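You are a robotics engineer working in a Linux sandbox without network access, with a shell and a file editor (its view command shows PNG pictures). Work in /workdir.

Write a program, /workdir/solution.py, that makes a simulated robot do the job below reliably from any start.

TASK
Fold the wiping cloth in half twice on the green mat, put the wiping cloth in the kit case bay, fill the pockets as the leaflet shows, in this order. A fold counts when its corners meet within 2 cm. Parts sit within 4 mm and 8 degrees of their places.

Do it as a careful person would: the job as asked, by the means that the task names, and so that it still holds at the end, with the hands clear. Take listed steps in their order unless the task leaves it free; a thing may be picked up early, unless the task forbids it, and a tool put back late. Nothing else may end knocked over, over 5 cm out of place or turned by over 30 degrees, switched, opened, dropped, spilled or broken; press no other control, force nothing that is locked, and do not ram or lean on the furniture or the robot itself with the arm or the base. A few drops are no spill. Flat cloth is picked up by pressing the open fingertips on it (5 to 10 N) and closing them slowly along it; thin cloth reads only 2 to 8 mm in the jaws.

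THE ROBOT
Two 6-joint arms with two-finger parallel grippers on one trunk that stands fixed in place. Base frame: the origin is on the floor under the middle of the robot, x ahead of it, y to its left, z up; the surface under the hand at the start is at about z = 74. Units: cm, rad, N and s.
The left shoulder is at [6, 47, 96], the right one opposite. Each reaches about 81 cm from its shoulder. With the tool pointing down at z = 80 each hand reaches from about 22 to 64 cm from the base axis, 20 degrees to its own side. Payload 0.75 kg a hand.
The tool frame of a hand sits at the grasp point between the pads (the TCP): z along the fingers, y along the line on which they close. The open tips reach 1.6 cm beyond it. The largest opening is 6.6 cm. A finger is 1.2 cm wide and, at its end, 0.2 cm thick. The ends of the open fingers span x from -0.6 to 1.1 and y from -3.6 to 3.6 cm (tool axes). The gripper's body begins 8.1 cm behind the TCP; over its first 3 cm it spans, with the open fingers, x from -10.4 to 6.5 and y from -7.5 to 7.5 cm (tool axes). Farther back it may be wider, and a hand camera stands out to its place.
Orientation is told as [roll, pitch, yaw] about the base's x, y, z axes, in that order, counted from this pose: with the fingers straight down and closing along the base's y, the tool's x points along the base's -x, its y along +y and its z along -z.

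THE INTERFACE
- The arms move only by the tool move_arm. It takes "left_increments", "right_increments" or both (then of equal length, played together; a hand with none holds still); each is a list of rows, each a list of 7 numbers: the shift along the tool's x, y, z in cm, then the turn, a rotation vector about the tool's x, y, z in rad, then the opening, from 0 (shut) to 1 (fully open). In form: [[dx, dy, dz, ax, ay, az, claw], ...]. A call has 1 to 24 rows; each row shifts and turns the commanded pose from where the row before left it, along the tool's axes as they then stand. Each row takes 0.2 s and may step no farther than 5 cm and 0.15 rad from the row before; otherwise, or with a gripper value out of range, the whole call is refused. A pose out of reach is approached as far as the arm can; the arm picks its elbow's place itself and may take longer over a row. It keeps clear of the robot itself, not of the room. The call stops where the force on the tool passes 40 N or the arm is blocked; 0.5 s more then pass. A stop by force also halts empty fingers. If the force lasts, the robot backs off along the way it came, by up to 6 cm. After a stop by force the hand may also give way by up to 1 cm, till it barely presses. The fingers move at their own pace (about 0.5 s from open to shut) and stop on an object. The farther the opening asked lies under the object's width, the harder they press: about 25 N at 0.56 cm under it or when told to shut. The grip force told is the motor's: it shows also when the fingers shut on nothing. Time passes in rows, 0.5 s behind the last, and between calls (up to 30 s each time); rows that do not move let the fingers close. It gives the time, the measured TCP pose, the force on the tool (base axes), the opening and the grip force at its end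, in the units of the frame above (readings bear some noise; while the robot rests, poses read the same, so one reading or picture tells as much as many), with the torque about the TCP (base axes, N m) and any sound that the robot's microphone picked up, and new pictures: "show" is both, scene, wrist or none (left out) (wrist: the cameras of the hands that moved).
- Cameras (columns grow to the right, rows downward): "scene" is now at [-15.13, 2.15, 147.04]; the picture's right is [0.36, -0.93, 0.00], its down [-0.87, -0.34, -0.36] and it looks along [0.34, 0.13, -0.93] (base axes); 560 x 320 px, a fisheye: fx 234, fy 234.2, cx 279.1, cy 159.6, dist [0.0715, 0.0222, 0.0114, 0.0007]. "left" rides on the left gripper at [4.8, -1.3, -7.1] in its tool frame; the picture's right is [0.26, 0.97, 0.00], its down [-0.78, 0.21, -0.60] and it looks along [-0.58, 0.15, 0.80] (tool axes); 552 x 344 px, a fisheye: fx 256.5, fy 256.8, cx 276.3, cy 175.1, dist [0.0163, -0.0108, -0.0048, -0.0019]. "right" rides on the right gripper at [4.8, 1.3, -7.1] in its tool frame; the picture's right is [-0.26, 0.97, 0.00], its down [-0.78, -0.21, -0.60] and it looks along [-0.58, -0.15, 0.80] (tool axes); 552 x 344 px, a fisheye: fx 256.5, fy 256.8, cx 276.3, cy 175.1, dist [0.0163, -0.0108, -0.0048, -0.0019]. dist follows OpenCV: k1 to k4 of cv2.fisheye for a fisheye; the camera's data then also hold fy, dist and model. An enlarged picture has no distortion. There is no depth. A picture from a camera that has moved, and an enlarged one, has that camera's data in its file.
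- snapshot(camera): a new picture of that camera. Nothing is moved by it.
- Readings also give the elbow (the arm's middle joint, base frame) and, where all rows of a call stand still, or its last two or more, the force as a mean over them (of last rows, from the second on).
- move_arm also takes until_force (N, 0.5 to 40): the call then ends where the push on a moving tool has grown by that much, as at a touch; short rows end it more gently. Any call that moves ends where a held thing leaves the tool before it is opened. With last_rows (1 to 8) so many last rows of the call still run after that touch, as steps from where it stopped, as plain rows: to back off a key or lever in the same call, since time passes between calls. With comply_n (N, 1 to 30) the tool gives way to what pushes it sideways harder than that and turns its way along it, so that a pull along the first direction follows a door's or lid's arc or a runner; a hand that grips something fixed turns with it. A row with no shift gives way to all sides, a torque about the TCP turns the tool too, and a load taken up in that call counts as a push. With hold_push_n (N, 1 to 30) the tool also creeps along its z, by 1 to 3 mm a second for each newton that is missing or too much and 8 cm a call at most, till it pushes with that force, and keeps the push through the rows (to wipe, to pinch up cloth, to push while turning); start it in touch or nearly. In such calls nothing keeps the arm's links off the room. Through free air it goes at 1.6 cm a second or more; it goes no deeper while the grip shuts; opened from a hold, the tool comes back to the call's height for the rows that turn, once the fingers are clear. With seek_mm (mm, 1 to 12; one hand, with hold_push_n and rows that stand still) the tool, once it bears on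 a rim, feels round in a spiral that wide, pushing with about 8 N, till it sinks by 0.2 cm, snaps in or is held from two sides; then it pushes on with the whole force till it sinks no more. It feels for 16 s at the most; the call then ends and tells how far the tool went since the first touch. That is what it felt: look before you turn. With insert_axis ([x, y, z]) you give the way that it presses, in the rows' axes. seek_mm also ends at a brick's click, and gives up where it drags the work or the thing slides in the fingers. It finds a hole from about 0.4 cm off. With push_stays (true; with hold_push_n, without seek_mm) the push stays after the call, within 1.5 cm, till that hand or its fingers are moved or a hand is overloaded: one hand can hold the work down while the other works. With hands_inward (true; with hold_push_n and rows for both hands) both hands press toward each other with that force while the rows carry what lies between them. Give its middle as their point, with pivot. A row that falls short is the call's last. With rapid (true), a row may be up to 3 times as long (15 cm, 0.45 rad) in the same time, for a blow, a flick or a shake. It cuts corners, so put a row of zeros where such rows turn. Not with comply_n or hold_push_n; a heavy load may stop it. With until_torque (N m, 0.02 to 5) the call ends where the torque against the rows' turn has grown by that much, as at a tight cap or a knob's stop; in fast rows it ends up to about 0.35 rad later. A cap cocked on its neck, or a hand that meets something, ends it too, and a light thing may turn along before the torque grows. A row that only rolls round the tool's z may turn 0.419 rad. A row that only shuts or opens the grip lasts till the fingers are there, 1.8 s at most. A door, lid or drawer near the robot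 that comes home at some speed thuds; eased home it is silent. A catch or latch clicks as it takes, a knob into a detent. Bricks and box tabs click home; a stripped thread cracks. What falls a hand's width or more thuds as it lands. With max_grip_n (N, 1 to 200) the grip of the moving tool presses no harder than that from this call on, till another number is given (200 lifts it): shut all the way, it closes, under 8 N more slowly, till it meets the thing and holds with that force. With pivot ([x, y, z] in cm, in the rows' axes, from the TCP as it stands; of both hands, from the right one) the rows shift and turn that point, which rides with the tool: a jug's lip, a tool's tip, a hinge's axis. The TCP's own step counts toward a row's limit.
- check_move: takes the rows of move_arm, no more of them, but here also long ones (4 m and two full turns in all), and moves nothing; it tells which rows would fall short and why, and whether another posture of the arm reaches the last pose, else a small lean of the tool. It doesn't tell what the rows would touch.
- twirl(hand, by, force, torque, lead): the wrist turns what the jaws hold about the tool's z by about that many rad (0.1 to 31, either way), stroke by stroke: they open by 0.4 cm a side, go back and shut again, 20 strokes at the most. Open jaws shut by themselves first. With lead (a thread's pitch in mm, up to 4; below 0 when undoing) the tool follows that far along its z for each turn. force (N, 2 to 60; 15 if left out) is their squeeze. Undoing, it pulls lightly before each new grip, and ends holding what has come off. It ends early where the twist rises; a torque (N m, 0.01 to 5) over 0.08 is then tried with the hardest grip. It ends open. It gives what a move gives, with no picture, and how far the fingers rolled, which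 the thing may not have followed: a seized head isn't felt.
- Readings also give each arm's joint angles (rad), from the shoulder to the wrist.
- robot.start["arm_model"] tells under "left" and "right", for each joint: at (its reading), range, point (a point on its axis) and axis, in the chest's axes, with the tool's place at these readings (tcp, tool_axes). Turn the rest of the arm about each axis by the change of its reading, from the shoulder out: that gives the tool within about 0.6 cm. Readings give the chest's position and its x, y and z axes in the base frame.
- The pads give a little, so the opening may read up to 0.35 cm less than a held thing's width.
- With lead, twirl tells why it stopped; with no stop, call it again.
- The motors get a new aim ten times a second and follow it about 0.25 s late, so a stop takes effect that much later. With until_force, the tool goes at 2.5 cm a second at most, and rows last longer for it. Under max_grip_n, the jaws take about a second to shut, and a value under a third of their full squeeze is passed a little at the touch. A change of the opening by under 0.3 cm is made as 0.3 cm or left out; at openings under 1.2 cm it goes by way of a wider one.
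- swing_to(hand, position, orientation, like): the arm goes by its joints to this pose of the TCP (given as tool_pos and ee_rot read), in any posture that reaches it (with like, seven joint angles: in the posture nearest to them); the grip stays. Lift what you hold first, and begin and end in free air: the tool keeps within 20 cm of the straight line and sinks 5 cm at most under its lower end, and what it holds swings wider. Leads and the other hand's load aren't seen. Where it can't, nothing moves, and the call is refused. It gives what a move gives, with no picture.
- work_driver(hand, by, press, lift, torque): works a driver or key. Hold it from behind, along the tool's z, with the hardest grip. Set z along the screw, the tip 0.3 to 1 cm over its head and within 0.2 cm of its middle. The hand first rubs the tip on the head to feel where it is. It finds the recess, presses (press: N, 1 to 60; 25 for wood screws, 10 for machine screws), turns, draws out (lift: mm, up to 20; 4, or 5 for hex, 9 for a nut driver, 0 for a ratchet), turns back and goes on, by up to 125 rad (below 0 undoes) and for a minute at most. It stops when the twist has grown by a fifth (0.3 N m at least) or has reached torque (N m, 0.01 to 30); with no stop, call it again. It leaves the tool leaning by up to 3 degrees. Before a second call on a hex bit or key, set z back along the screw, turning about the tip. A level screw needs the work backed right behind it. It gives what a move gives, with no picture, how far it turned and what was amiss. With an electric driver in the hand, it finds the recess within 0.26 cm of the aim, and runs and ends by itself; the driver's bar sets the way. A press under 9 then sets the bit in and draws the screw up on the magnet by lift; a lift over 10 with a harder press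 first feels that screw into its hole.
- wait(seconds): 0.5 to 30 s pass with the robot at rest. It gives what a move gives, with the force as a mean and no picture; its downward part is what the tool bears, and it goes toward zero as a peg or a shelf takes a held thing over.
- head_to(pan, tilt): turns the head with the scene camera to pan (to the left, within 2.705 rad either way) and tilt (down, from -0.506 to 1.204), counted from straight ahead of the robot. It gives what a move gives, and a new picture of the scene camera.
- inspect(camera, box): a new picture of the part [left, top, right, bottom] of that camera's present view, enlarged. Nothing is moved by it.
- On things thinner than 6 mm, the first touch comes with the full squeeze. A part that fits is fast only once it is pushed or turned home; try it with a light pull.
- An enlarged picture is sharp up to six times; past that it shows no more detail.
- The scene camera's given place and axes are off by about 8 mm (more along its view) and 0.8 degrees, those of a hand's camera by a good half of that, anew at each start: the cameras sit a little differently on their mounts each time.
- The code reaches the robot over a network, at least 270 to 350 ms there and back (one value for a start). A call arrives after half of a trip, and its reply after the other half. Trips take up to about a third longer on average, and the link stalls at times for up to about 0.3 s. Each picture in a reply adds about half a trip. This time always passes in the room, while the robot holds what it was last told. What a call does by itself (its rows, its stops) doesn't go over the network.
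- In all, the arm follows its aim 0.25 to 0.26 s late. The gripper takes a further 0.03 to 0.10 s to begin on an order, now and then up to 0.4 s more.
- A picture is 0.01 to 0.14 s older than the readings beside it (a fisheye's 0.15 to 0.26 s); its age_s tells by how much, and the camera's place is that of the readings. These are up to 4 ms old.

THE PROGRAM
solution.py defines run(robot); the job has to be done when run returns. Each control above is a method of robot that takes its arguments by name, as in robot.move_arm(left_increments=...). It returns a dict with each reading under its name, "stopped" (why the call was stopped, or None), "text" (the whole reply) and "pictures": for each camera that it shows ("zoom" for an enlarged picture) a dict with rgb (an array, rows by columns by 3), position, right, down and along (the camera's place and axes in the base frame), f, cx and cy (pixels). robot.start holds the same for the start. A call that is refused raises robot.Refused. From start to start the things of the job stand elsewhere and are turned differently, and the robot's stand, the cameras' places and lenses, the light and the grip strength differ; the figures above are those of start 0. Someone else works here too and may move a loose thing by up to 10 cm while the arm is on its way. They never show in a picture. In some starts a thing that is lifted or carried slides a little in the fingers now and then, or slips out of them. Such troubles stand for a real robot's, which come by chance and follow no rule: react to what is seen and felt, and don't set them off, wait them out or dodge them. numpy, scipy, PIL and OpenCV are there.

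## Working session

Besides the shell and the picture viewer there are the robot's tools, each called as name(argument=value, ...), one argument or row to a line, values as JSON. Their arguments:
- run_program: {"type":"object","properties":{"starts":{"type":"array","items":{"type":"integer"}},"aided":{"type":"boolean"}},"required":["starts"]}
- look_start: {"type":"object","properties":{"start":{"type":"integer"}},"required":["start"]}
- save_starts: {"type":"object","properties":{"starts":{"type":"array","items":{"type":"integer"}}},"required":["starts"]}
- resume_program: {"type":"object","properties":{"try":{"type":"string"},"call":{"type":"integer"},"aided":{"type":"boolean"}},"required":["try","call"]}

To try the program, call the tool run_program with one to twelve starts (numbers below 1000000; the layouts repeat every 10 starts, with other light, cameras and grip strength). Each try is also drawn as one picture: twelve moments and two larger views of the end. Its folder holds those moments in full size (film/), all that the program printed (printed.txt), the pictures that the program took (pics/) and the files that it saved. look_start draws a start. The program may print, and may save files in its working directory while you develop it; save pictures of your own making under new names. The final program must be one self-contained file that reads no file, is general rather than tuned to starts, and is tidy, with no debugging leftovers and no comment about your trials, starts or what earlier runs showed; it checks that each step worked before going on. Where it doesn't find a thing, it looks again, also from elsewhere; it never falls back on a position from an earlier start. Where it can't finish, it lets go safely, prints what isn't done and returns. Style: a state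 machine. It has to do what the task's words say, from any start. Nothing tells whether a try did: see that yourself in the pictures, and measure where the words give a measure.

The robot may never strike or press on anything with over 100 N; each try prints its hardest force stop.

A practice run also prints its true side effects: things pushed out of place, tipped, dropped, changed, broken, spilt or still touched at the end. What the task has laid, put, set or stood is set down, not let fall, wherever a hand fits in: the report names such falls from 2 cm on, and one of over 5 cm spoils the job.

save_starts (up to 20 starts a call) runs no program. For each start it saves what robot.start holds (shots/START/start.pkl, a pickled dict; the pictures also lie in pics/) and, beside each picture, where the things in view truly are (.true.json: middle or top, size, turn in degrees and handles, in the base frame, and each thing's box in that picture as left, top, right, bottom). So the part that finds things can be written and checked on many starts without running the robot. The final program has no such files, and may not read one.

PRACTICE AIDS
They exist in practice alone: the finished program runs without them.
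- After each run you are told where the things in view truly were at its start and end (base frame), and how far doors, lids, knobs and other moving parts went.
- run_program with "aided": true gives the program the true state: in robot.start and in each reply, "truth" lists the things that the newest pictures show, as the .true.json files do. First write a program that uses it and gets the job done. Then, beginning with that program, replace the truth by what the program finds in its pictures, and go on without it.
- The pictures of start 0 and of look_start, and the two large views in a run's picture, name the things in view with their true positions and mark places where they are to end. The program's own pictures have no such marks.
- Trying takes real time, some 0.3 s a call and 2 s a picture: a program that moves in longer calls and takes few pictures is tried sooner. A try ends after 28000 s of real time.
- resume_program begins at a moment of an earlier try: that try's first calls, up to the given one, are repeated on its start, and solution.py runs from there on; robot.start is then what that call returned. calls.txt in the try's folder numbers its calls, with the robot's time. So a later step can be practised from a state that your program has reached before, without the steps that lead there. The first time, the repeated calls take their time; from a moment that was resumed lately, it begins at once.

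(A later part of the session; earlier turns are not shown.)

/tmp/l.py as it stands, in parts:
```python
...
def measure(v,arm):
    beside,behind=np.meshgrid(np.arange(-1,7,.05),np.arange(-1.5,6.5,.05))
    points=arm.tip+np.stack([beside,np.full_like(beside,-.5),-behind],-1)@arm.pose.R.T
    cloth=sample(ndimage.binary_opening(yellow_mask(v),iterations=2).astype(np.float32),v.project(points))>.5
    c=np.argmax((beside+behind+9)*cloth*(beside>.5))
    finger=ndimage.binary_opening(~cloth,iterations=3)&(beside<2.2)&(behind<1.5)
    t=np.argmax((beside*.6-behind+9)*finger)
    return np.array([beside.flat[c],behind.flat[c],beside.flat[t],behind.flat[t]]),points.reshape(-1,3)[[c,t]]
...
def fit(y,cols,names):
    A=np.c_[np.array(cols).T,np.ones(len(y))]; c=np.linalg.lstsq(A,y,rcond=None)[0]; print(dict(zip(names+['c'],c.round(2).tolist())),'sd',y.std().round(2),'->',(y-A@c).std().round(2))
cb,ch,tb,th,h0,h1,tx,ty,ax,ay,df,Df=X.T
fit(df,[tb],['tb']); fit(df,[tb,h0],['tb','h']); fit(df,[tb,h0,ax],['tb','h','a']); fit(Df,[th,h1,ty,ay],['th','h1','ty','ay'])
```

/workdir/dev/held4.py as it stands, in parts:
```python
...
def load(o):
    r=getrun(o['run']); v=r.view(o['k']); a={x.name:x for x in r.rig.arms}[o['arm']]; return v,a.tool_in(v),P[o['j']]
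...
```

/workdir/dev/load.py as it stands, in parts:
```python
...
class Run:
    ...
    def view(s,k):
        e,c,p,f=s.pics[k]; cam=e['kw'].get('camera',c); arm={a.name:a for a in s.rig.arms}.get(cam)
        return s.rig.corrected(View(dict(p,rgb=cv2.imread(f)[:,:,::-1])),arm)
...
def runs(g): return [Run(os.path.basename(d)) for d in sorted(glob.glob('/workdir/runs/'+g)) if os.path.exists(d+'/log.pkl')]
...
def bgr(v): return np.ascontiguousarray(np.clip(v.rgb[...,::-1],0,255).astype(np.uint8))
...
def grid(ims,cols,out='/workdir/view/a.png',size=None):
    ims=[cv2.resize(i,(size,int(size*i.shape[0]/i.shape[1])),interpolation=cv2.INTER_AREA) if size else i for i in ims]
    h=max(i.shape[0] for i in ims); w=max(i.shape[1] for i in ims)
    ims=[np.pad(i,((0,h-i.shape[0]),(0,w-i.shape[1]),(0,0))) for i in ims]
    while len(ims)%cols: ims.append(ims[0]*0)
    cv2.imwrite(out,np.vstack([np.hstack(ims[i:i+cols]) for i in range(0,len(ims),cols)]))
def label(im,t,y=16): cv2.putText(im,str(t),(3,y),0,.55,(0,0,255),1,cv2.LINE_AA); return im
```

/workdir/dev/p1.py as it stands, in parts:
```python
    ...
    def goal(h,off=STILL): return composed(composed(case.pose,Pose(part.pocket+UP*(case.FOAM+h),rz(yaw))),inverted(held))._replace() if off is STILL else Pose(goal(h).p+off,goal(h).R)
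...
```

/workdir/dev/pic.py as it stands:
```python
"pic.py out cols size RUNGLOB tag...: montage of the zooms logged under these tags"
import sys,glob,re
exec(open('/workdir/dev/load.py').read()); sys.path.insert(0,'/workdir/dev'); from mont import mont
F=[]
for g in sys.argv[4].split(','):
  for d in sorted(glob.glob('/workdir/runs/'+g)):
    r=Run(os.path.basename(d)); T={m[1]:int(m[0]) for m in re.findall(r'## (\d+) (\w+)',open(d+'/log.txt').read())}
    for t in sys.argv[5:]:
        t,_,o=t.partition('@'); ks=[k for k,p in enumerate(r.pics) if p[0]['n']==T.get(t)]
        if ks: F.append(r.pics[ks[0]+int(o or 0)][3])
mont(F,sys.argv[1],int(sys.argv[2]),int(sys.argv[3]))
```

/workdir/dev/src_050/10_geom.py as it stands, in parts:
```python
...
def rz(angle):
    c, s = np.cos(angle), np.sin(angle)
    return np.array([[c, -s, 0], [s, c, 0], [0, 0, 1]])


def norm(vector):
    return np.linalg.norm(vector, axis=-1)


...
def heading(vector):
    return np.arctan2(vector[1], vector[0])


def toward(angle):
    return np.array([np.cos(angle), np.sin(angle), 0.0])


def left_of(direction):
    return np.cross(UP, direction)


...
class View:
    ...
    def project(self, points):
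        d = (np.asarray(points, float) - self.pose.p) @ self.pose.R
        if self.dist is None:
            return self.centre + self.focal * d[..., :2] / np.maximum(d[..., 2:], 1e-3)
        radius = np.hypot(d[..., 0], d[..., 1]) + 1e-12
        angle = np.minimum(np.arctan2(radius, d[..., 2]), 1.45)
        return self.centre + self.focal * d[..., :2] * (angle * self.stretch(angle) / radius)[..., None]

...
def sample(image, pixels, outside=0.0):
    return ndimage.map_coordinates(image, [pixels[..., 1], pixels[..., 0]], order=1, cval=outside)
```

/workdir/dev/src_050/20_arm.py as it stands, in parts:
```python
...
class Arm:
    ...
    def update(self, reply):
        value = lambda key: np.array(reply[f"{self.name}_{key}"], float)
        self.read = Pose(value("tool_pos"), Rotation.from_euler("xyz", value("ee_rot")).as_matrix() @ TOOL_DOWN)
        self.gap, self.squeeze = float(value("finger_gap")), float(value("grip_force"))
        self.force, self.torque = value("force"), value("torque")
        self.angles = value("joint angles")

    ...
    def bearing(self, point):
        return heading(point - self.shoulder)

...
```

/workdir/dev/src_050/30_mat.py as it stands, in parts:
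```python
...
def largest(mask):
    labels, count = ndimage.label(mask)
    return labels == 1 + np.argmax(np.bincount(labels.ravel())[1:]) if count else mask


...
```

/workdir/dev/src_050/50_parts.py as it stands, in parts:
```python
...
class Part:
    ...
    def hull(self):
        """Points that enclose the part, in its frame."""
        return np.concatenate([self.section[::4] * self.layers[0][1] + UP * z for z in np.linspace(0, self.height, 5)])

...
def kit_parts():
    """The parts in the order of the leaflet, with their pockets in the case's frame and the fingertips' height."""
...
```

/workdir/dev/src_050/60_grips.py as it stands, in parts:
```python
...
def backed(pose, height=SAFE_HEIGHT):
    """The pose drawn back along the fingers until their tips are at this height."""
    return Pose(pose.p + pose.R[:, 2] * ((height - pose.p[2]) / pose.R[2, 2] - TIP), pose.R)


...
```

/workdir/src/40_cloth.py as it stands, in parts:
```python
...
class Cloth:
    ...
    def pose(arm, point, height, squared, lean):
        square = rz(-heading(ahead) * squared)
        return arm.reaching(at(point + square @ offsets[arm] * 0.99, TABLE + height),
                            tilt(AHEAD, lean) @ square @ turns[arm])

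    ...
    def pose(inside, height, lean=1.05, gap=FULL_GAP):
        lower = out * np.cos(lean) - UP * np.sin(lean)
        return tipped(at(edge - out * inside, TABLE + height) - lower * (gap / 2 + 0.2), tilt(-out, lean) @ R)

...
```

View /workdir/view/a.png

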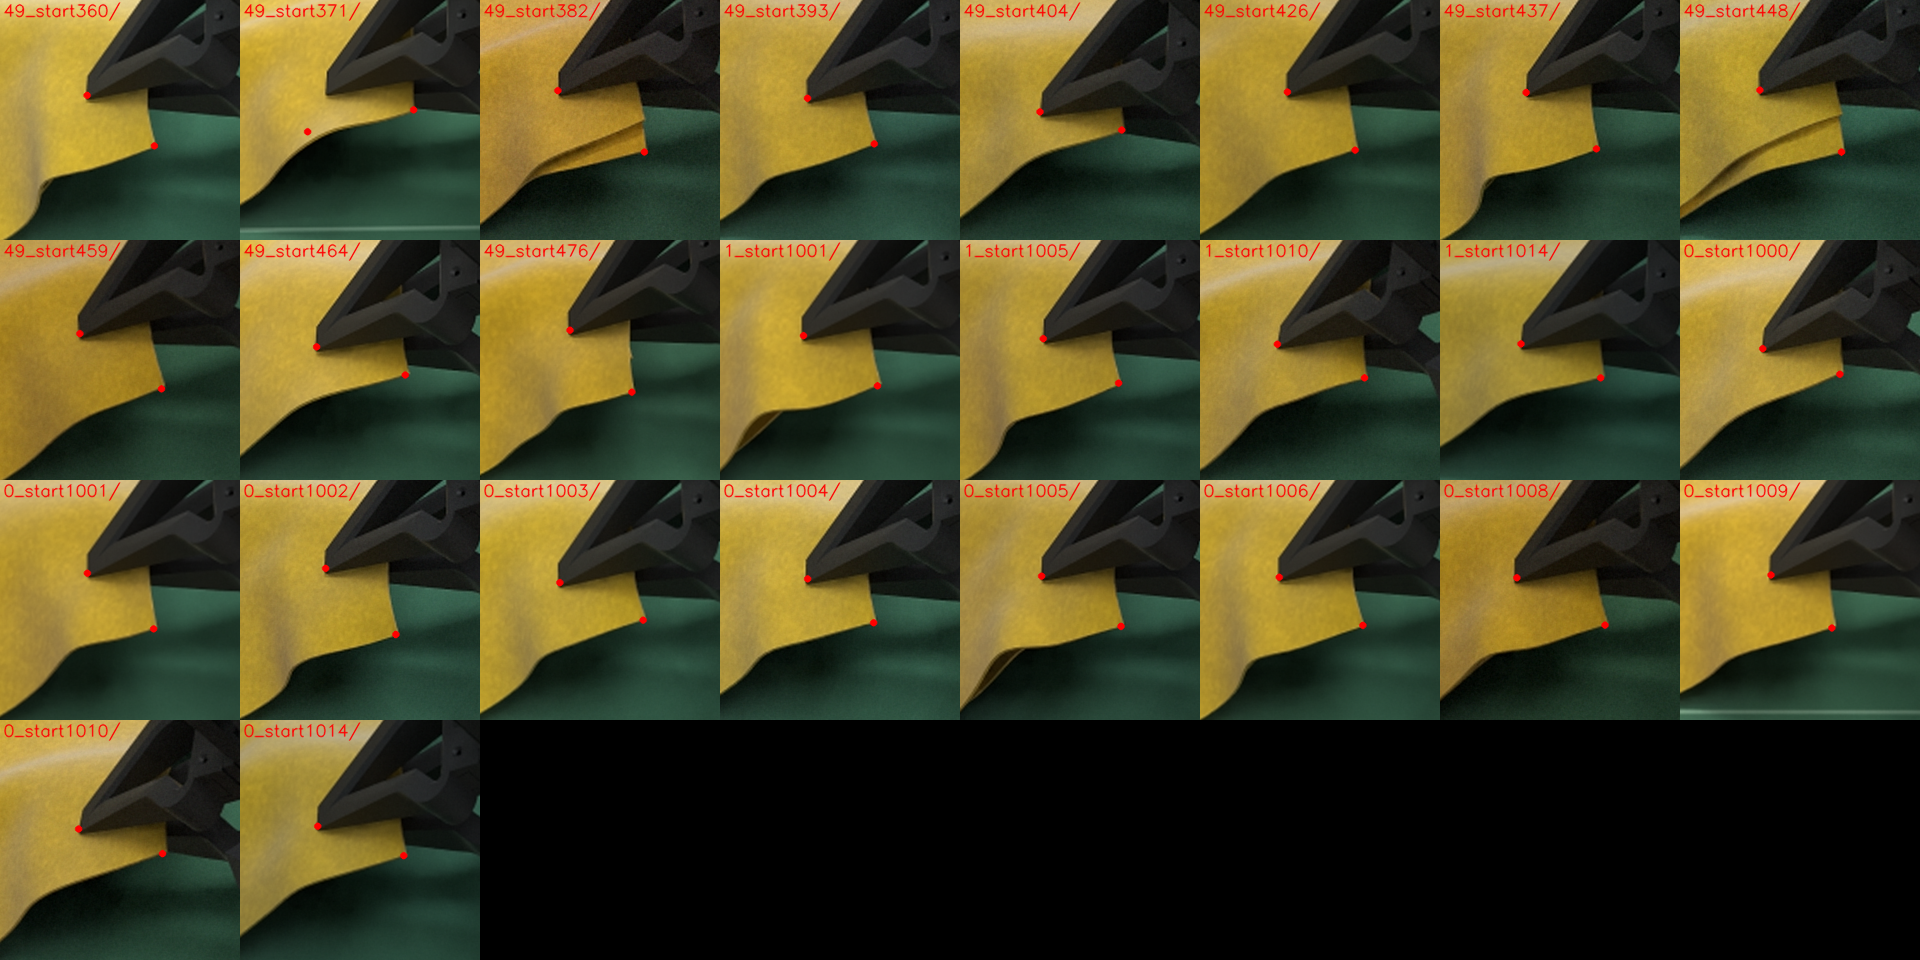

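```bash
cd /workdir; python3 - <<'E'
s=open('/tmp/l.py').read()
s=s.replace("""    finger=ndimage.binary_opening(~cloth,iterations=3)&(beside<2.2)&(behind<1.5)
""","""    light=sample(v.rgb[...,0].astype(np.float32),v.project(points))
    finger=largest(ndimage.binary_opening((light<.5*np.median(light[cloth]))&(beside<1.8)&(behind<1.5),iterations=2))
""").replace("fit(df,[tb],['tb']);","fit(df,[tb,h0,ch-th],['tb','h','b']); fit(df[[0,*range(2,15)]],[x[[0,*range(2,15)]] for x in (tb,h0)],['tb','h']);").replace("'late \\[.*'","r'late \\[.*'")
open('/tmp/l.py','w').write(s)
E
python3 /tmp/l.py | awk '{print $1,$2,$3,$4,$5,$6,$7,$8,$9,$10,$11,$12,$13,$14}' | cut -c1-110 | (head -4; echo; tail -6); cp view/a.png view/b.png; cut -c1-140 runs/050_start1007/log.txt | grep -v '^##' | sed -n 8,60p; python3 dev/pic.py view/a.png 4 400 '050_start1007' mouth0 >/dev/null; python3 - <<'E'
exec(open('/workdir/dev/load.py').read())
r=Run('050_start1007'); txt=open(r.d+'log.txt').read()
ns=[int(n) for n in re.findall(r'## (\d+) (?:mouth\d|arch|turned|fold2)',txt)][:16]
grid([label(bgr(r.view(k)),p[0]['n']) for k,p in enumerate(r.pics) if p[0]['n'] in ns],4,size=420)
E
```

```text
/049_start360/ [ 3.7 2.95 0.65 -0.35 3.25 3.1 0.06 -0.87 -0.01 0.02 0.24 0.47]
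/049_start371/ [ 2.6 3.45 0.75 -0.6 2.15 3.55 1.07 -0.18 -0.75 0.42 -0.36 0.06]
/049_start382/ [ 4.05 3.1 0.4 -0.65 3.6 3.24 -0.6 -0.34 0.18 -0.19 -0.21 0.66]
/049_start393/ [ 4.25 2.75 1.4 -0.2 3.8 2.92 -0.73 -0.33 0.29 -0.05 -0.5 0.08]

STATE align_strip 46 
STATE assess_cloth 55 
MISS1 [0. 0.] [0. 0.] seen [42.83 10.  ] 33.4 16.7 0.91 yaw -0.01
STATE fold_second 57 
MOUTH [2.5 3.2 0.4]
MOUTH [2.9 3.4 0.6]
MOUTH [3.6 2.9 0.8]
MOUTH [4.1 2.7 0.9]
TROUBLE fold_second the cloth's lower layer does not lift
STATE recover 83 
STATE assess_cloth 87 
MISS2 [[0.0, 0.0, -74.0], [0.0, 0.0, -74.0], [0.0, 0.0, -74.0], [0.0, 0.0, -74.0]] pairs [0. 0. 0. 0.] diag [0. 0.] max 0.0 off [0. 0. 0.] s
STATE fold_second 89 
MOUTH [2.6 2.6 0.9]
MOUTH [3.1 2.4 0.4]
MOUTH [3.6 2.3 0.3]
MOUTH [4.2 2.3 0.3]
TROUBLE fold_second the cloth's lower layer does not lift
STATE recover 115 
STATE assess_cloth 119 
MISS2 [[0.0, 0.0, -74.0], [0.0, 0.0, -74.0], [0.0, 0.0, -74.0], [0.0, 0.0, -74.0]] pairs [0. 0. 0. 0.] diag [0. 0.] max 0.0 off [0. 0. 0.] s
STATE fold_second 121 
MOUTH [2.4 2.  0.6]
MOUTH [2.9 2.  0.6]
MOUTH [3.5 2.  0.6]
MOUTH [4.1 2.1 0.6]
TROUBLE fold_second the cloth's lower layer does not lift
STATE recover 147 
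STATE assess_cloth 151 
MISS2 [[0.0, 0.0, -74.0], [0.0, 0.0, -74.0], [0.0, 0.0, -74.0], [0.0, 0.0, -74.0]] pairs [0. 0. 0. 0.] diag [0. 0.] max 0.0 off [0. 0. 0.] s
STATE align_strip 153 
STATE assess_cloth 162 
MISS2 [[0.0, 0.0, -74.0], [0.0, 0.0, -74.0], [0.0, 0.0, -74.0], [0.0, 0.0, -74.0]] pairs [0. 0. 0. 0.] diag [0. 0.] max 0.0 off [0. 0. 0.] s
STATE fold_second 164 
MOUTH [2.4 2.4 0.7]
MOUTH [3.  2.1 0.8]
MOUTH [3.5 1.9 0.8]
MOUTH [4.1 2.1 0.8]
TROUBLE fold_second the cloth's lower layer does not lift
STATE recover 190 
STATE assess_cloth 194 
MISS2 [[0.0, 0.0, -74.0], [0.0, 0.0, -74.0], [0.0, 0.0, -74.0], [0.0, 0.0, -74.0]] pairs [0. 0. 0. 0.] diag [0. 0.] max 0.0 off [0. 0. 0.] s
STATE fold_second 196 
wall 1586.566706418991
```

View /workdir/view/a.png

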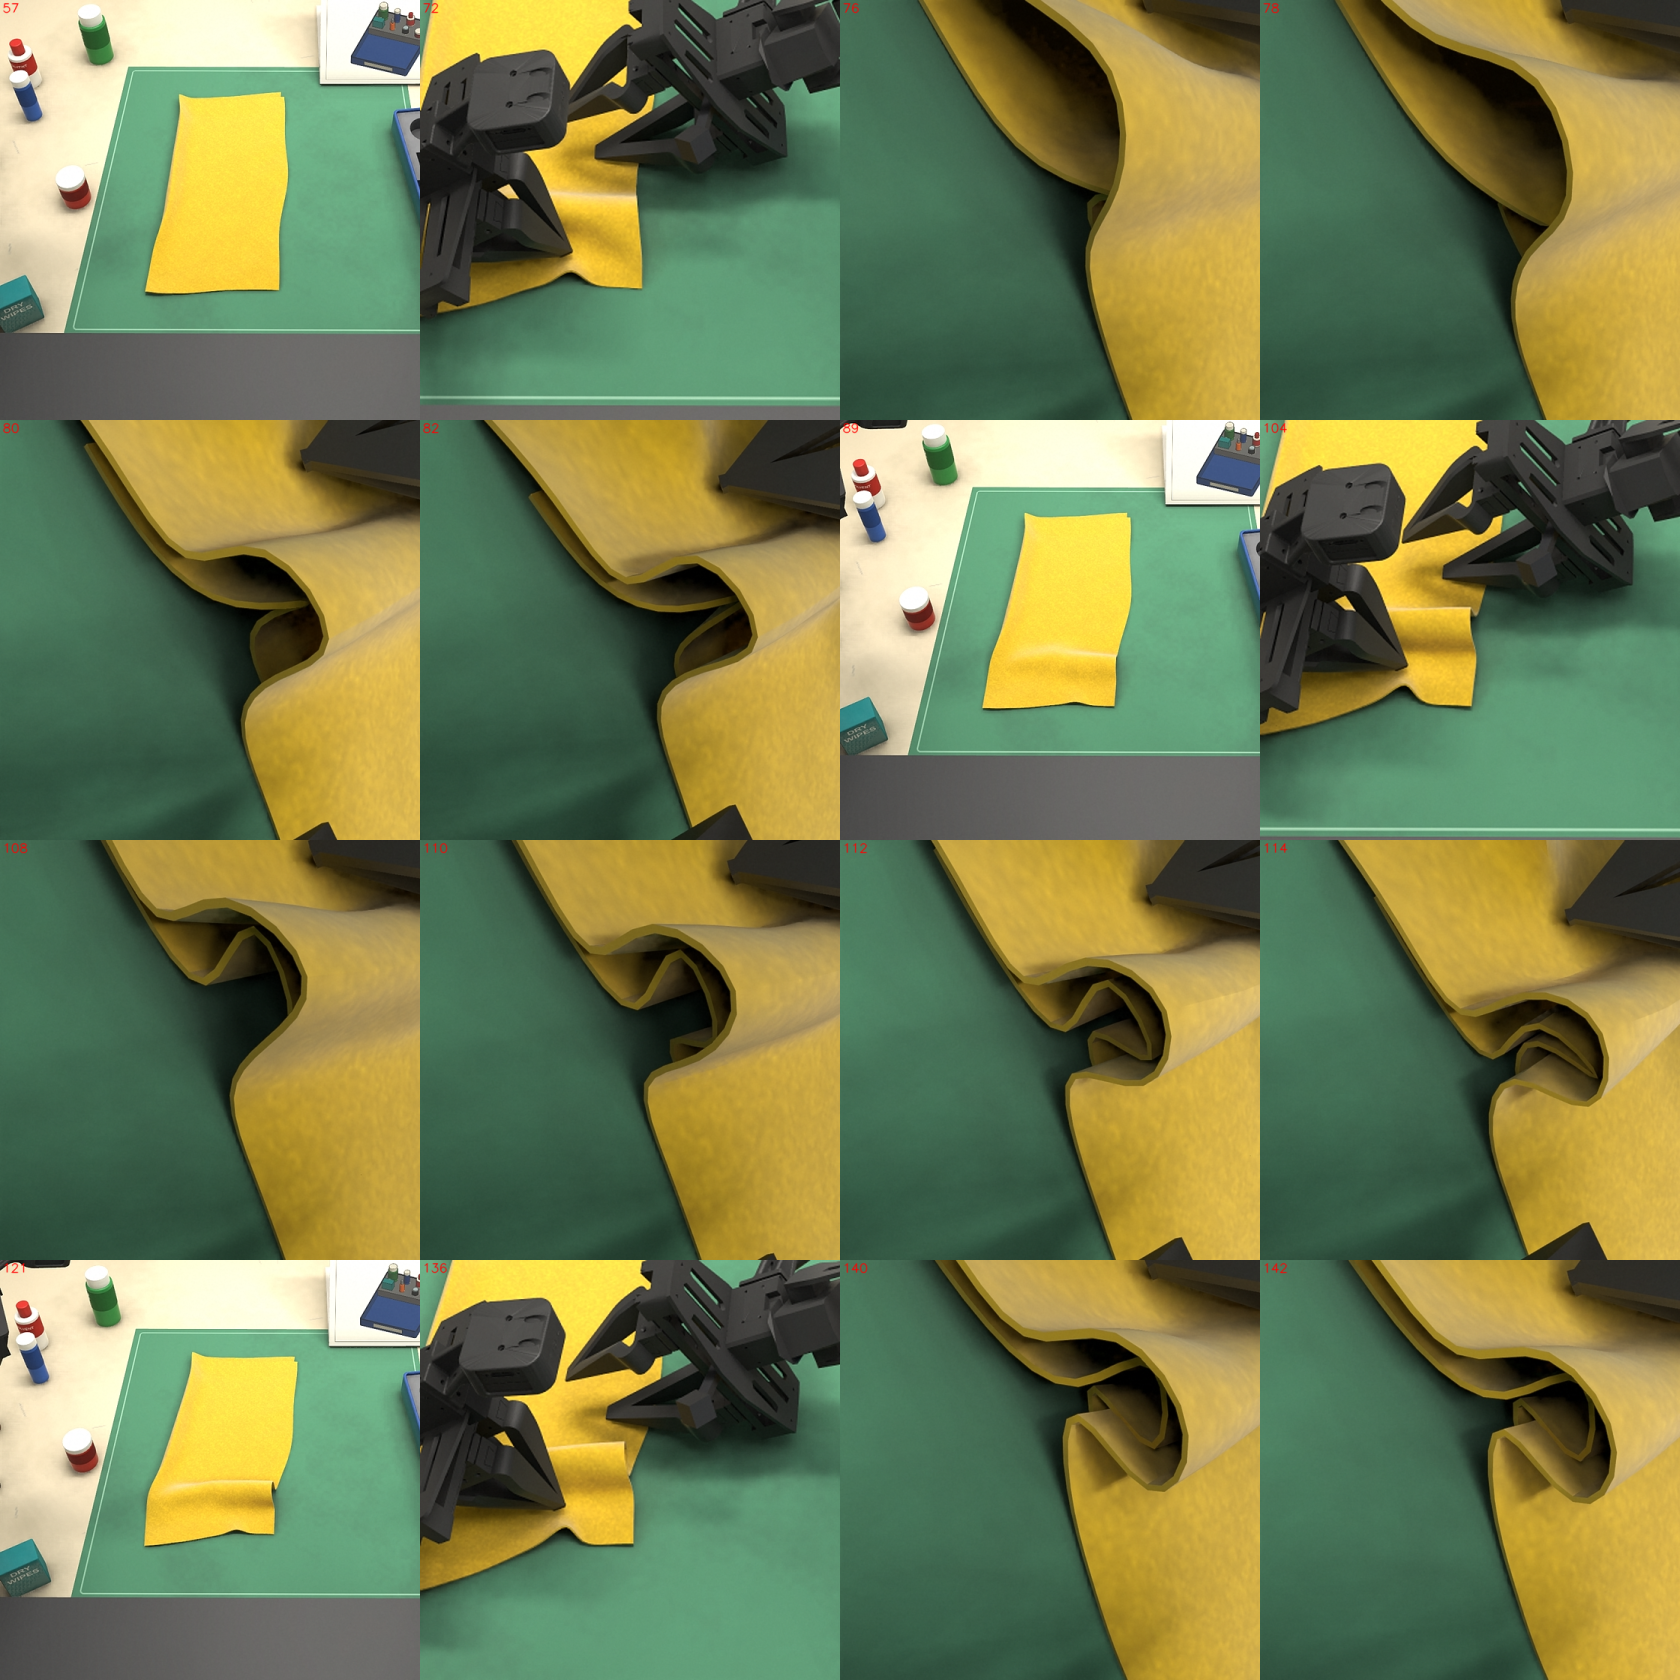

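```bash
cd /workdir; python3 /tmp/l.py | tail -5; python3 - <<'E'
exec(open('/workdir/dev/load.py').read())
r=Run('050_start1010'); a=r.rig.right
for e in r.log:
    if 282<=e['n']<=294 and 'right_tool_pos' in e['r']:
        a.update(e['r']); print(e['n'],e['name'],len(e['kw'].get('right_increments',[])),e['kw'].get('hold_push_n'),a.pose.p,np.degrees(a.pose.R[:,2]).round(),'y',a.pose.R[:,1],a.gap,a.squeeze,a.force,[l for l in e['r']['text'].split('\n') if 'sound' in l or 'thud' in l])
for p in kit_parts(): print(p.name,p.pocket,p.hold,np.ptp(p.hull(),axis=0))
ims=[label(bgr(r.view(k)),p[0]['n']) for k,p in enumerate(r.pics) if 284<=p[0]['n']<=296]
grid(ims,3,size=560)
E
sed -n '/^class Matcher/,/^def spot_part/p' src/50_parts.py; sed -n '/^def plan_transfer/,$p' src/60_grips.py;  grep -n "def backed" -A6 src/60_grips.py
```

```text
{'tb': -0.81, 'h': -0.45, 'b': -0.3, 'c': 3.21} sd 0.46 -> 0.31
{'tb': -0.59, 'h': -0.48, 'c': 2.17} sd 0.46 -> 0.23
{'tb': -0.67, 'h': -0.3, 'c': 1.59} sd 0.46 -> 0.32
{'tb': -0.7, 'h': -0.39, 'a': 0.61, 'c': 1.84} sd 0.46 -> 0.29
{'th': -0.18, 'h1': 0.17, 'ty': -0.68, 'ay': -0.73, 'c': -0.62} sd 0.38 -> 0.17
282 move_arm 3 None [ 34.33 -27.24  84.47] [  0.   1. -57.] y [-0.99  0.1  -0.  ] 2.24 32.8 [-3.3 -2.7  0.8] []
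283 move_arm 3 None [ 34.38 -27.21  84.48] [  0.   1. -57.] y [-0.99  0.1  -0.  ] 2.24 32.6 [-2.5 -0.5  1.3] []
284 move_arm 3 None [ 34.48 -27.14  84.49] [  1.   1. -57.] y [-0.99  0.1  -0.01] 2.24 32.5 [0.8 0.6 2.4] []
285 move_arm 4 None [ 34.17 -27.27  84.13] [  0.   1. -57.] y [-1.   0.1 -0. ] 2.24 32.6 [1.4 0.3 1.9] []
286 move_arm 6 None [ 34.22 -27.23  83.37] [  1.   1. -57.] y [-1.    0.1  -0.01] 2.24 33.0 [0.  0.8 1.7] []
287 move_arm 8 5 [ 34.23 -27.24  81.8 ] [  1.   1. -57.] y [-0.99  0.1  -0.01] 2.24 32.5 [1.  1.2 1.9] []
289 move_arm 3 None [ 34.19 -27.27  81.6 ] [  0.   1. -57.] y [-0.99  0.1  -0.01] 3.64 0.0 [ 0.8 -0.1  0.9] []
290 move_arm 6 None [ 33.65 -27.74  86.31] [ -1.   0. -57.] y [-1.    0.1   0.02] 3.64 0.1 [-1.8  0.  -3.5] []
291 move_arm 2 None [ 34.   -27.73  93.73] [ -1.   0. -57.] y [-0.99  0.1   0.02] 3.64 0.0 [ 0.3  0.1 -3. ] []
292 move_arm 20 None [ 26.03 -59.67 102.51] [ -0.  -1. -57.] y [ 0.29  0.96 -0.01] 3.64 0.2 [ 4.  -2.5  1.1] ['heard: thud, thud, thud']
293 head_to 0 None [ 25.93 -59.74 102.51] [ -0.  -0. -57.] y [ 0.29  0.96 -0.01] 3.64 0.2 [ 3.1 -1.3  0.5] []
air duster can [-9.17 12.6   0.  ] 4.8 [4.  4.  9.6]
swab tube [-2.96 12.6   0.  ] 4.8 [2.4 2.4 8.4]
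solvent bottle [ 3.06 12.6   0.  ] 4.0 [3.4 3.4 8.4]
grease stick [ 9.07 12.6   0.  ] 4.2 [2.7 2.7 7.4]
wipes box [-9.17  7.18  0.  ] 3.6 [4.4 2.8 5.8]
ferrule cleaner [-2.96  7.18  0.  ] 3.8 [2. 2. 8.]
eye loupe [3.06 7.18 0.  ] 3.1 [2.9 2.9 5.1]
dust cap pot [9.07 7.18 0.  ] 3.1 [3.5 3.5 5. ]
class Matcher:
    """Compares a picture with the looks of things at supposed poses."""

    CHANCE = 0.3

    def __init__(self, view, point, blur):
        self.view = view
        self.scale = norm(view.project(point + view.pose.R[:, 0] * 0.1) - view.project(point)) * 10
        self.roots = np.sqrt(cv2.GaussianBlur(view.rgb, (0, 0), 0.7))
        self.tones = tone(cv2.GaussianBlur(view.rgb, (0, 0), 1.0))
        sigma = max(1.0, blur * self.scale)
        soft = cv2.GaussianBlur(self.roots, (0, 0), sigma)
        self.slopes = np.stack(np.gradient(soft, axis=(1, 0)), -1) * sigma * 2.5

    def pick(self, image, points):
        pixels = np.rint(self.view.project(points)).astype(int)
        inside = ((pixels >= 0) & (pixels < image.shape[1::-1])).all(-1)
        pixels[~inside] = 0
        return image[pixels[..., 1], pixels[..., 0]], inside

    def normals(self, points, tangents):
        return unit(self.view.project(points + 0.02 * tangents) - self.view.project(points))[:, ::-1] * [1, -1]

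    def colour_scores(self, points, colours, shifts):
        """How well each of these colours shows, from 0 to 1, under each shift."""
        tones, inside = self.pick(self.tones, points + shifts[:, None])
        return np.where(inside, likeness(tones, colours), self.CHANCE)

    def edge_scores(self, points, tangents, shifts):
        """How well each of these edges shows, from 0 to 1, under each shift."""
        normals = self.normals(points, tangents)
        slopes, inside = self.pick(self.slopes, points + shifts[:, None])
        across = norm((slopes * normals[:, None]).sum(-1))
        along = norm((slopes * (normals[:, ::-1] * [1, -1])[:, None]).sum(-1))
        rise = np.maximum(across - 1.5 * along, 0)
        return np.where(inside, rise / (rise + 1.0), self.CHANCE)

    def search(self, part, poses, shifts):
        """The best score, from 0 to 1, and pose among these poses, each under all the shifts."""
        best = (0.0, poses[0])
        for pose in poses:
            eye = seen_from(pose, self.view.pose.p)
            points, colours, areas = part.surface(eye)
            colour = self.colour_scores(placed(points, pose), colours, shifts) @ areas / areas.sum()
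            likely = np.flatnonzero(colour >= 0.6 * colour.max())
            points, tangents = part.outline(eye)
            edges = self.edge_scores(placed(points, pose), tangents @ pose.R.T, shifts[likely]).mean(1)
            scores = np.sqrt(colour[likely] * edges)
            if scores.max() > best[0]:
                best = (scores.max(), Pose(pose.p + shifts[likely[scores.argmax()]], pose.R))
        return best

    def outline(self, part, pose, floor):
        """The part's edges that show above the level of the floor, in its own frame."""
        points, tangents = part.outline(seen_from(pose, self.view.pose.p))
        shown = placed(points, pose)[:, 2] > floor
        return points[shown], tangents[shown]

    def evidence(self, part, pose, shifts, floor):
        """How much of a close picture the part explains under each shift.

        Its faces and edges count by their size in the picture, so that a pose gains nothing by hiding them."""
        eye = self.view.pose.p
        points, colours, areas = part.surface(seen_from(pose, eye))
        points = placed(points, pose)
        areas = areas * (points[:, 2] > floor) * (8 / norm(points - eye)) ** 2
        faces = (self.colour_scores(points, colours, shifts) - self.CHANCE) @ areas
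        points, tangents = self.outline(part, pose, floor)
        points = placed(points, pose)
        spots = self.view.project(points) / self.scale
        lengths = 1 / np.exp(-(norm(spots[:, None] - spots) / 0.3) ** 2).sum(1)
        return faces + (self.edge_scores(points, tangents @ pose.R.T, shifts) - self.CHANCE) @ lengths

    def trace(self, points, tangents, reach):
        """The nearest clear edge across each model edge: its pixel, its normal and a weight that is 0 for none."""
        pixels, normals = self.view.project(points), self.normals(points, tangents)
        span = max(2.0, reach * self.scale)
        offsets = np.arange(-span - 3, span + 3.1, 0.5)
        grid = (pixels[:, None] + normals[:, None] * offsets[:, None]).astype(np.float32)
        strips = cv2.remap(self.roots, grid[..., 0], grid[..., 1], cv2.INTER_LINEAR, borderMode=cv2.BORDER_REPLICATE)
        rise = norm(ndimage.gaussian_filter1d(strips, 2, axis=1, order=1)) * 7
        peaks = (rise == ndimage.maximum_filter1d(rise, 5, axis=1)) & (abs(offsets) <= span)
        best = np.argmax(peaks * np.sqrt(rise) * np.exp(-(offsets / span) ** 2), 1)
        before, peak, after = (rise[np.arange(len(points)), best + k] for k in (-1, 0, 1))
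        offset = offsets[best] + 0.25 * (before - after) / np.minimum(before - 2 * peak + after, -1e-9)
        inside = ((pixels > 3) & (pixels < np.array(self.roots.shape[1::-1]) - 4)).all(1)
        return pixels + normals * offset[:, None], normals, np.clip(peak - 0.3, 0, 1) * inside * (best > 0)

    def refine(self, outline, pose, freedoms, reaches):
        """Fits a pose to the picture's edges. Returns it with the share of the outline that agrees.

        outline(pose) gives points and tangents in the thing's frame. A freedom is a shift and a turn, as large as
        may be expected."""
        freedoms = np.array(freedoms, float)
        moved = lambda x: Pose(pose.p + x @ freedoms[:, :3], turn(x @ freedoms[:, 3:]) @ pose.R)
        unknowns = np.zeros(len(freedoms))
        for reach in reaches:
            now = moved(unknowns)
            points, tangents = outline(now)
            edges, normals, weights = self.trace(placed(points, now), tangents @ now.R.T, reach)
            misses = lambda x: ((self.view.project(placed(points, moved(x))) - edges) * normals).sum(1)
            slack = max(0.6, reach * self.scale / 4)
            soften = lambda miss: weights * np.sign(miss) * np.sqrt(np.log1p((miss / slack) ** 2))
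            unknowns = least_squares(lambda x: np.r_[soften(misses(x)), x], unknowns, max_nfev=10).x
        return moved(unknowns), np.mean((weights > 0.1) & (abs(misses(unknowns)) < 2 * slack))

    def fit(self, part, pose, freedoms, reaches=(0.25, 0.12, 0.06), floor=0.0):
        return self.refine(lambda now: self.outline(part, now, floor), pose, freedoms, reaches)


def sliding(shift, spin, rise=0.0):
    """The freedoms of a thing that stands on a level face."""
    return np.diag([shift, shift, rise, 0, 0, spin])[[0, 1, 2, 5]]


def standing(part, point):
    """The poses to try for a part that stands at this point."""
    return [Pose(at(point, TABLE), rz(yaw)) for yaw in np.arange(0, np.pi, np.pi / 14 if part.sides else np.pi)]


def laid(part, point, yaw, roll=0.0):
    """The pose of a part that lies with its key layer over this point and its top toward yaw."""
    R = rz(yaw) @ ry(np.pi / 2) @ rz(roll)
    return Pose(at(point, TABLE + part.width(R[2]) / 2) - R[:, 2] * part.key_height(), R)


def lying(part, point):
    """The poses to try for a part that lies at this point."""
    if part.sides:
        return [laid(part, point, yaw, roll) for yaw in np.arange(14) * np.pi / 14 for roll in (0, np.pi / 2)]
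    return [laid(part, point, yaw) for yaw in np.arange(28) * np.pi / 14]


def spot_part(matcher, part, grid, poses_at):
def plan_transfer(arm, part, target, blocks, rim=()):
    """A grip that suits the part both where it is and at the target, with the way between; or None."""
    plans = []
    leans = [*np.arange(0, 0.75, 0.1), 0.78, 0.84, 0.9, 0.96]
    if target.R[2, 2] < 0.5:
        leans = [sign * (np.pi / 2 + slant) for slant in (0, -0.3, 0.3, -0.55, 0.55, -0.8, 0.8) for sign in (1, -1)]
    for rank, lean in enumerate(leans):
        for yaws in ([(0, np.pi), (np.pi / 2, -np.pi / 2)] if part.sides else [np.arange(24) * np.pi / 12]):
            takes = grip_options(arm, part, part.pose, yaws, lean, TAKING_ROOM, [*blocks, *rim])
            puts = grip_options(arm, part, target, yaws, lean, LEAVING_ROOM, blocks) if takes else []
            plans += [(take[0] + put[0] + 0.2 * rank, grip_on(part, take[1], lean), take[2], put[2])
                      for take in takes[:6] for put in puts[:6]]
        if plans and min(plan[0] for plan in plans) < 0.2 * rank + 2:
            break
    for _, grip, begin, end in sorted(plans, key=lambda plan: plan[0])[:40]:
        path = carrying_path(arm, part, grip, begin, end, [*blocks, *rim])
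        if path:
            return Transfer(arm, part, grip, end, path)
    return None
76:def backed(pose, height=SAFE_HEIGHT):
77-    """The pose drawn back along the fingers until their tips are at this height."""
78-    return Pose(pose.p + pose.R[:, 2] * ((height - pose.p[2]) / pose.R[2, 2] - TIP), pose.R)
79-
80-
81-def grip_options(arm, part, pose, yaws, lean, spare, blocks):
82-    """The (cost, yaw, tool pose) of each usable grip on the part at this pose, the best first."""
```

View /workdir/view/a.png

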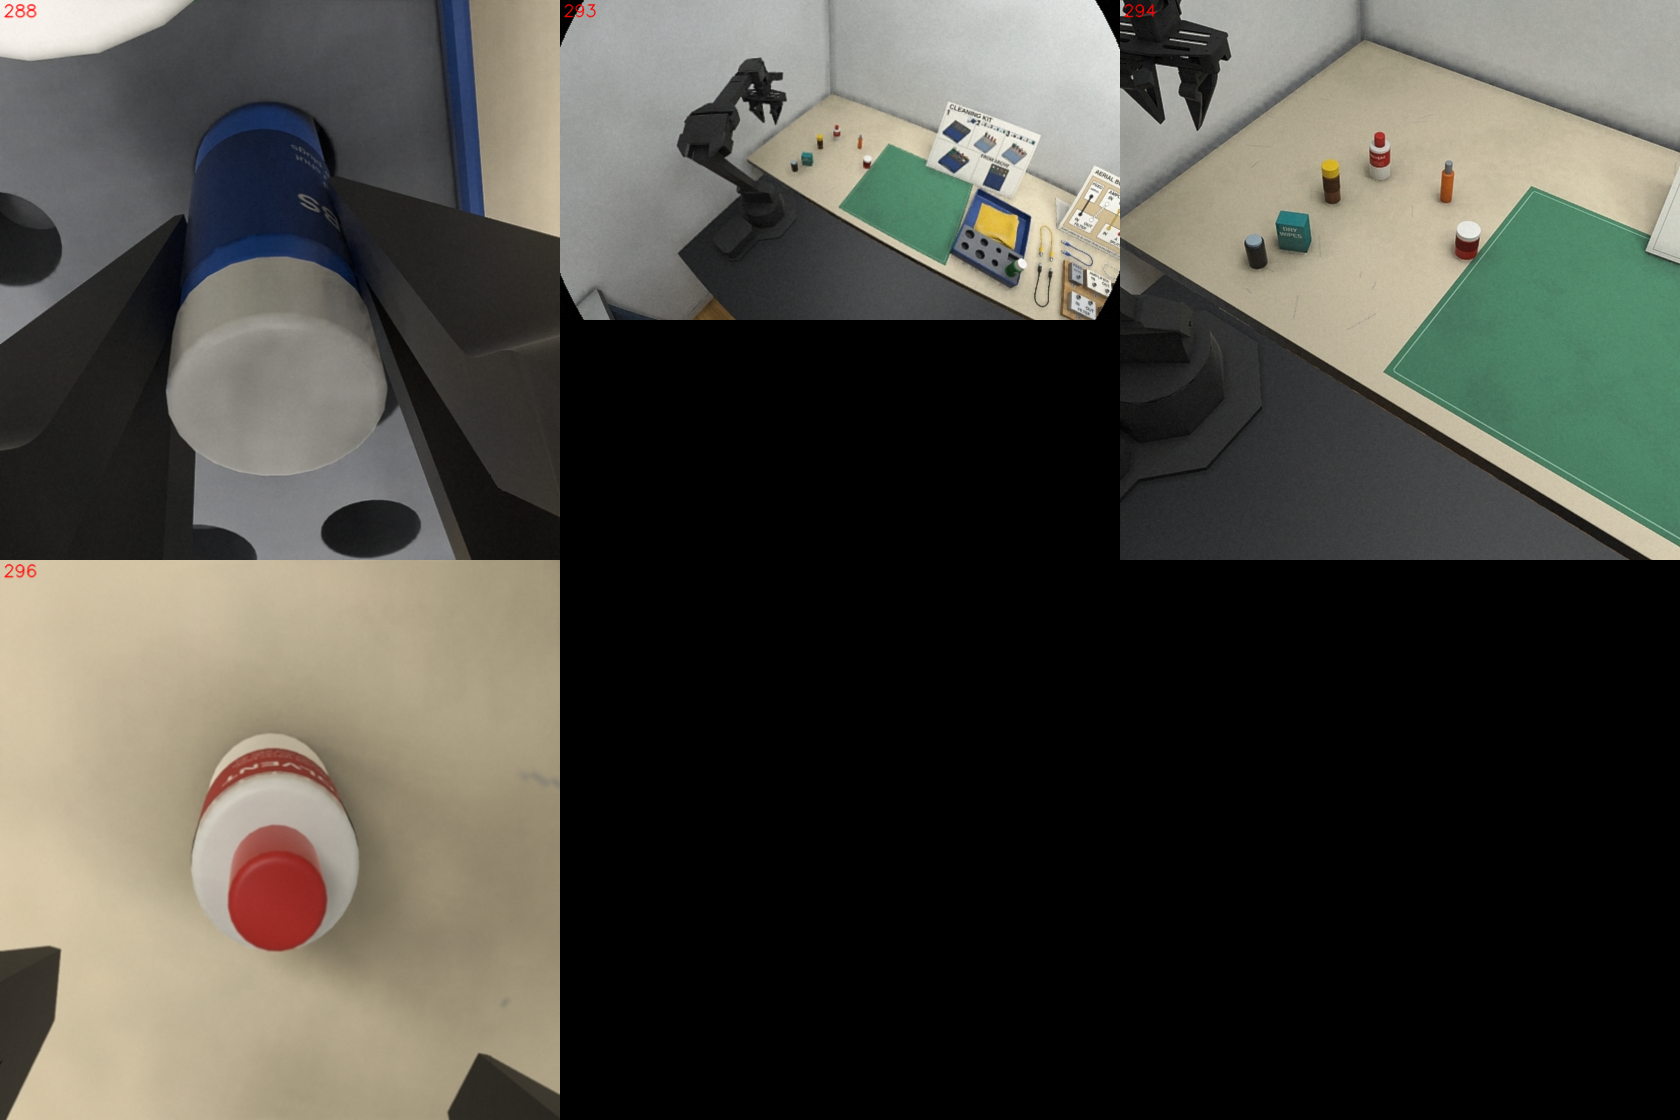

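```bash
cd /workdir; python3 - <<'E'
exec(open('/workdir/dev/load.py').read())
X=[]
for r in runs('050*'):
  M=[e for e in r.log if 'right_tool_pos' in e['r']]
  for i,e in enumerate(M[:-2]):
    for a in r.rig.arms:
        rows=e['kw'].get(a.name+'_increments')
        if rows and len(rows)==3 and e['n']>180 and not np.any(np.array(rows)[:,:6]) and rows[0][6]>0 and rows[1][6]>rows[0][6]:
            a.update(M[i-1]['r']); P0=a.pose; a.update(e['r']); P1=a.pose; a.update(M[i+1]['r']); P2=a.pose
            out=toward(a.bearing(P0.p)); d=P2.p-P0.p; side=d-P0.R[:,2]*(d@P0.R[:,2]); goal=backed(P1).p
            X.append([a.side,P0.p[1]<-10,norm((P0.p-a.shoulder)[:2]),np.arccos(-P0.R[2,2]),*(P1.p-P0.p)@rz(heading(out)),side@out,side@left_of(out),side@P0.R[:,1],out@P0.R[:,1],d[2],P2.p[2]-goal[2]])
X=np.array(X)
print('r lean open(out,left,z) drift(out,left,closing) out.y dz short')
for s,c in((1,0),(-1,1)):
    Y=X[(X[:,0]==s)&(X[:,1]==c)]; print(len(Y),Y[:,2:].mean(0),Y[:,2:].std(0),abs(Y[:,9]).max(),np.percentile(abs(Y[:,9]),[50,80,95]))
Y=X[(X[:,0]==-1)&(X[:,1]==1)]; Y=Y[np.argsort(Y[:,2])]; print(Y[::4,2:])
E
```

```text
r lean open(out,left,z) drift(out,left,closing) out.y dz short
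91 [54.36  0.1  -0.07  0.   -0.13 -0.71 -0.   -0.04  0.02  5.4  -2.42] [2.12 0.19 0.1  0.03 0.15 0.16 0.16 0.2  0.28 0.91 0.45] 0.7842904494764221 [0.08 0.15 0.51]
88 [44.76  0.07 -0.05  0.06 -0.13 -0.81  0.1   0.19 -0.15  4.9  -1.95] [10.77  0.09  0.13  0.19  0.22  0.25  0.3   0.53  0.59  1.02  0.74] 1.1884284315398541 [0.45 0.8  0.97]
[[22.81  0.01  0.01  0.02  0.   -0.65 -0.06 -0.04 -0.04  4.91 -0.87]
 [25.67  0.02 -0.   -0.02  0.01 -0.49 -0.01  0.43 -0.89  5.44 -0.65]
 [28.46  0.02  0.02  0.01 -0.01 -0.39  0.04  0.33 -0.78  5.49 -0.89]
 [30.36  0.02  0.    0.    0.   -0.95 -0.19 -0.21  0.01  5.14 -1.21]
 [32.27  0.02 -0.01 -0.01 -0.01 -1.05  0.19 -0.97  0.97  6.88 -1.  ]
 [34.15  0.02  0.02  0.01  0.   -1.22 -0.22  0.8  -0.77  4.42 -1.78]
 [37.84  0.01  0.01  0.    0.   -1.16 -0.08  0.73 -0.68  5.78 -1.61]
 [39.05  0.02  0.    0.02  0.   -1.19  0.11  0.01  0.08  5.73 -1.38]
 [42.86  0.02  0.02 -0.02  0.02 -0.77  0.16 -0.37  0.64  5.35 -2.17]
 [44.31  0.02 -0.03  0.04  0.03 -1.11  0.03 -0.04  0.06  5.01 -2.75]
 [46.62  0.03 -0.02  0.01  0.03 -0.89 -0.11 -0.52  0.48  5.13 -2.8 ]
 [48.37  0.   -0.02  0.04 -0.61 -0.85  0.02 -0.08  0.13  4.81 -2.23]
 [49.47  0.01 -0.02 -0.01 -0.01 -0.81  0.   -0.03  0.03  4.69 -2.83]
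 [50.46  0.    0.02 -0.    0.   -0.75 -0.01 -0.61  0.8   3.27 -2.79]
 [50.95  0.23 -0.12 -0.11 -0.52 -1.09  0.15 -0.28  0.39  4.82 -2.24]
 [51.88  0.01 -0.    0.09  0.01 -0.81  0.11  0.81 -0.97  4.24 -3.02]
 [53.15  0.24  0.01  0.05 -0.01 -0.68  0.01 -0.41  0.61  5.03 -2.14]
 [54.11  0.02 -0.33  1.   -0.13 -0.69  1.01  0.89  0.15  6.02 -2.03]
 [55.4   0.02  0.01 -0.04 -0.01 -0.67  0.38  0.74 -0.96  3.52 -3.17]
 [56.43  0.36 -0.22 -0.03 -0.47 -1.09 -0.75  0.82 -0.95  3.15 -2.41]
 [57.23  0.22 -0.05 -0.09 -0.66 -0.95  0.03 -0.29  0.34  4.96 -2.33]
 [59.01  0.23 -0.17  0.39 -0.5  -0.86  0.11  0.78 -0.83  4.02 -2.58]]
```

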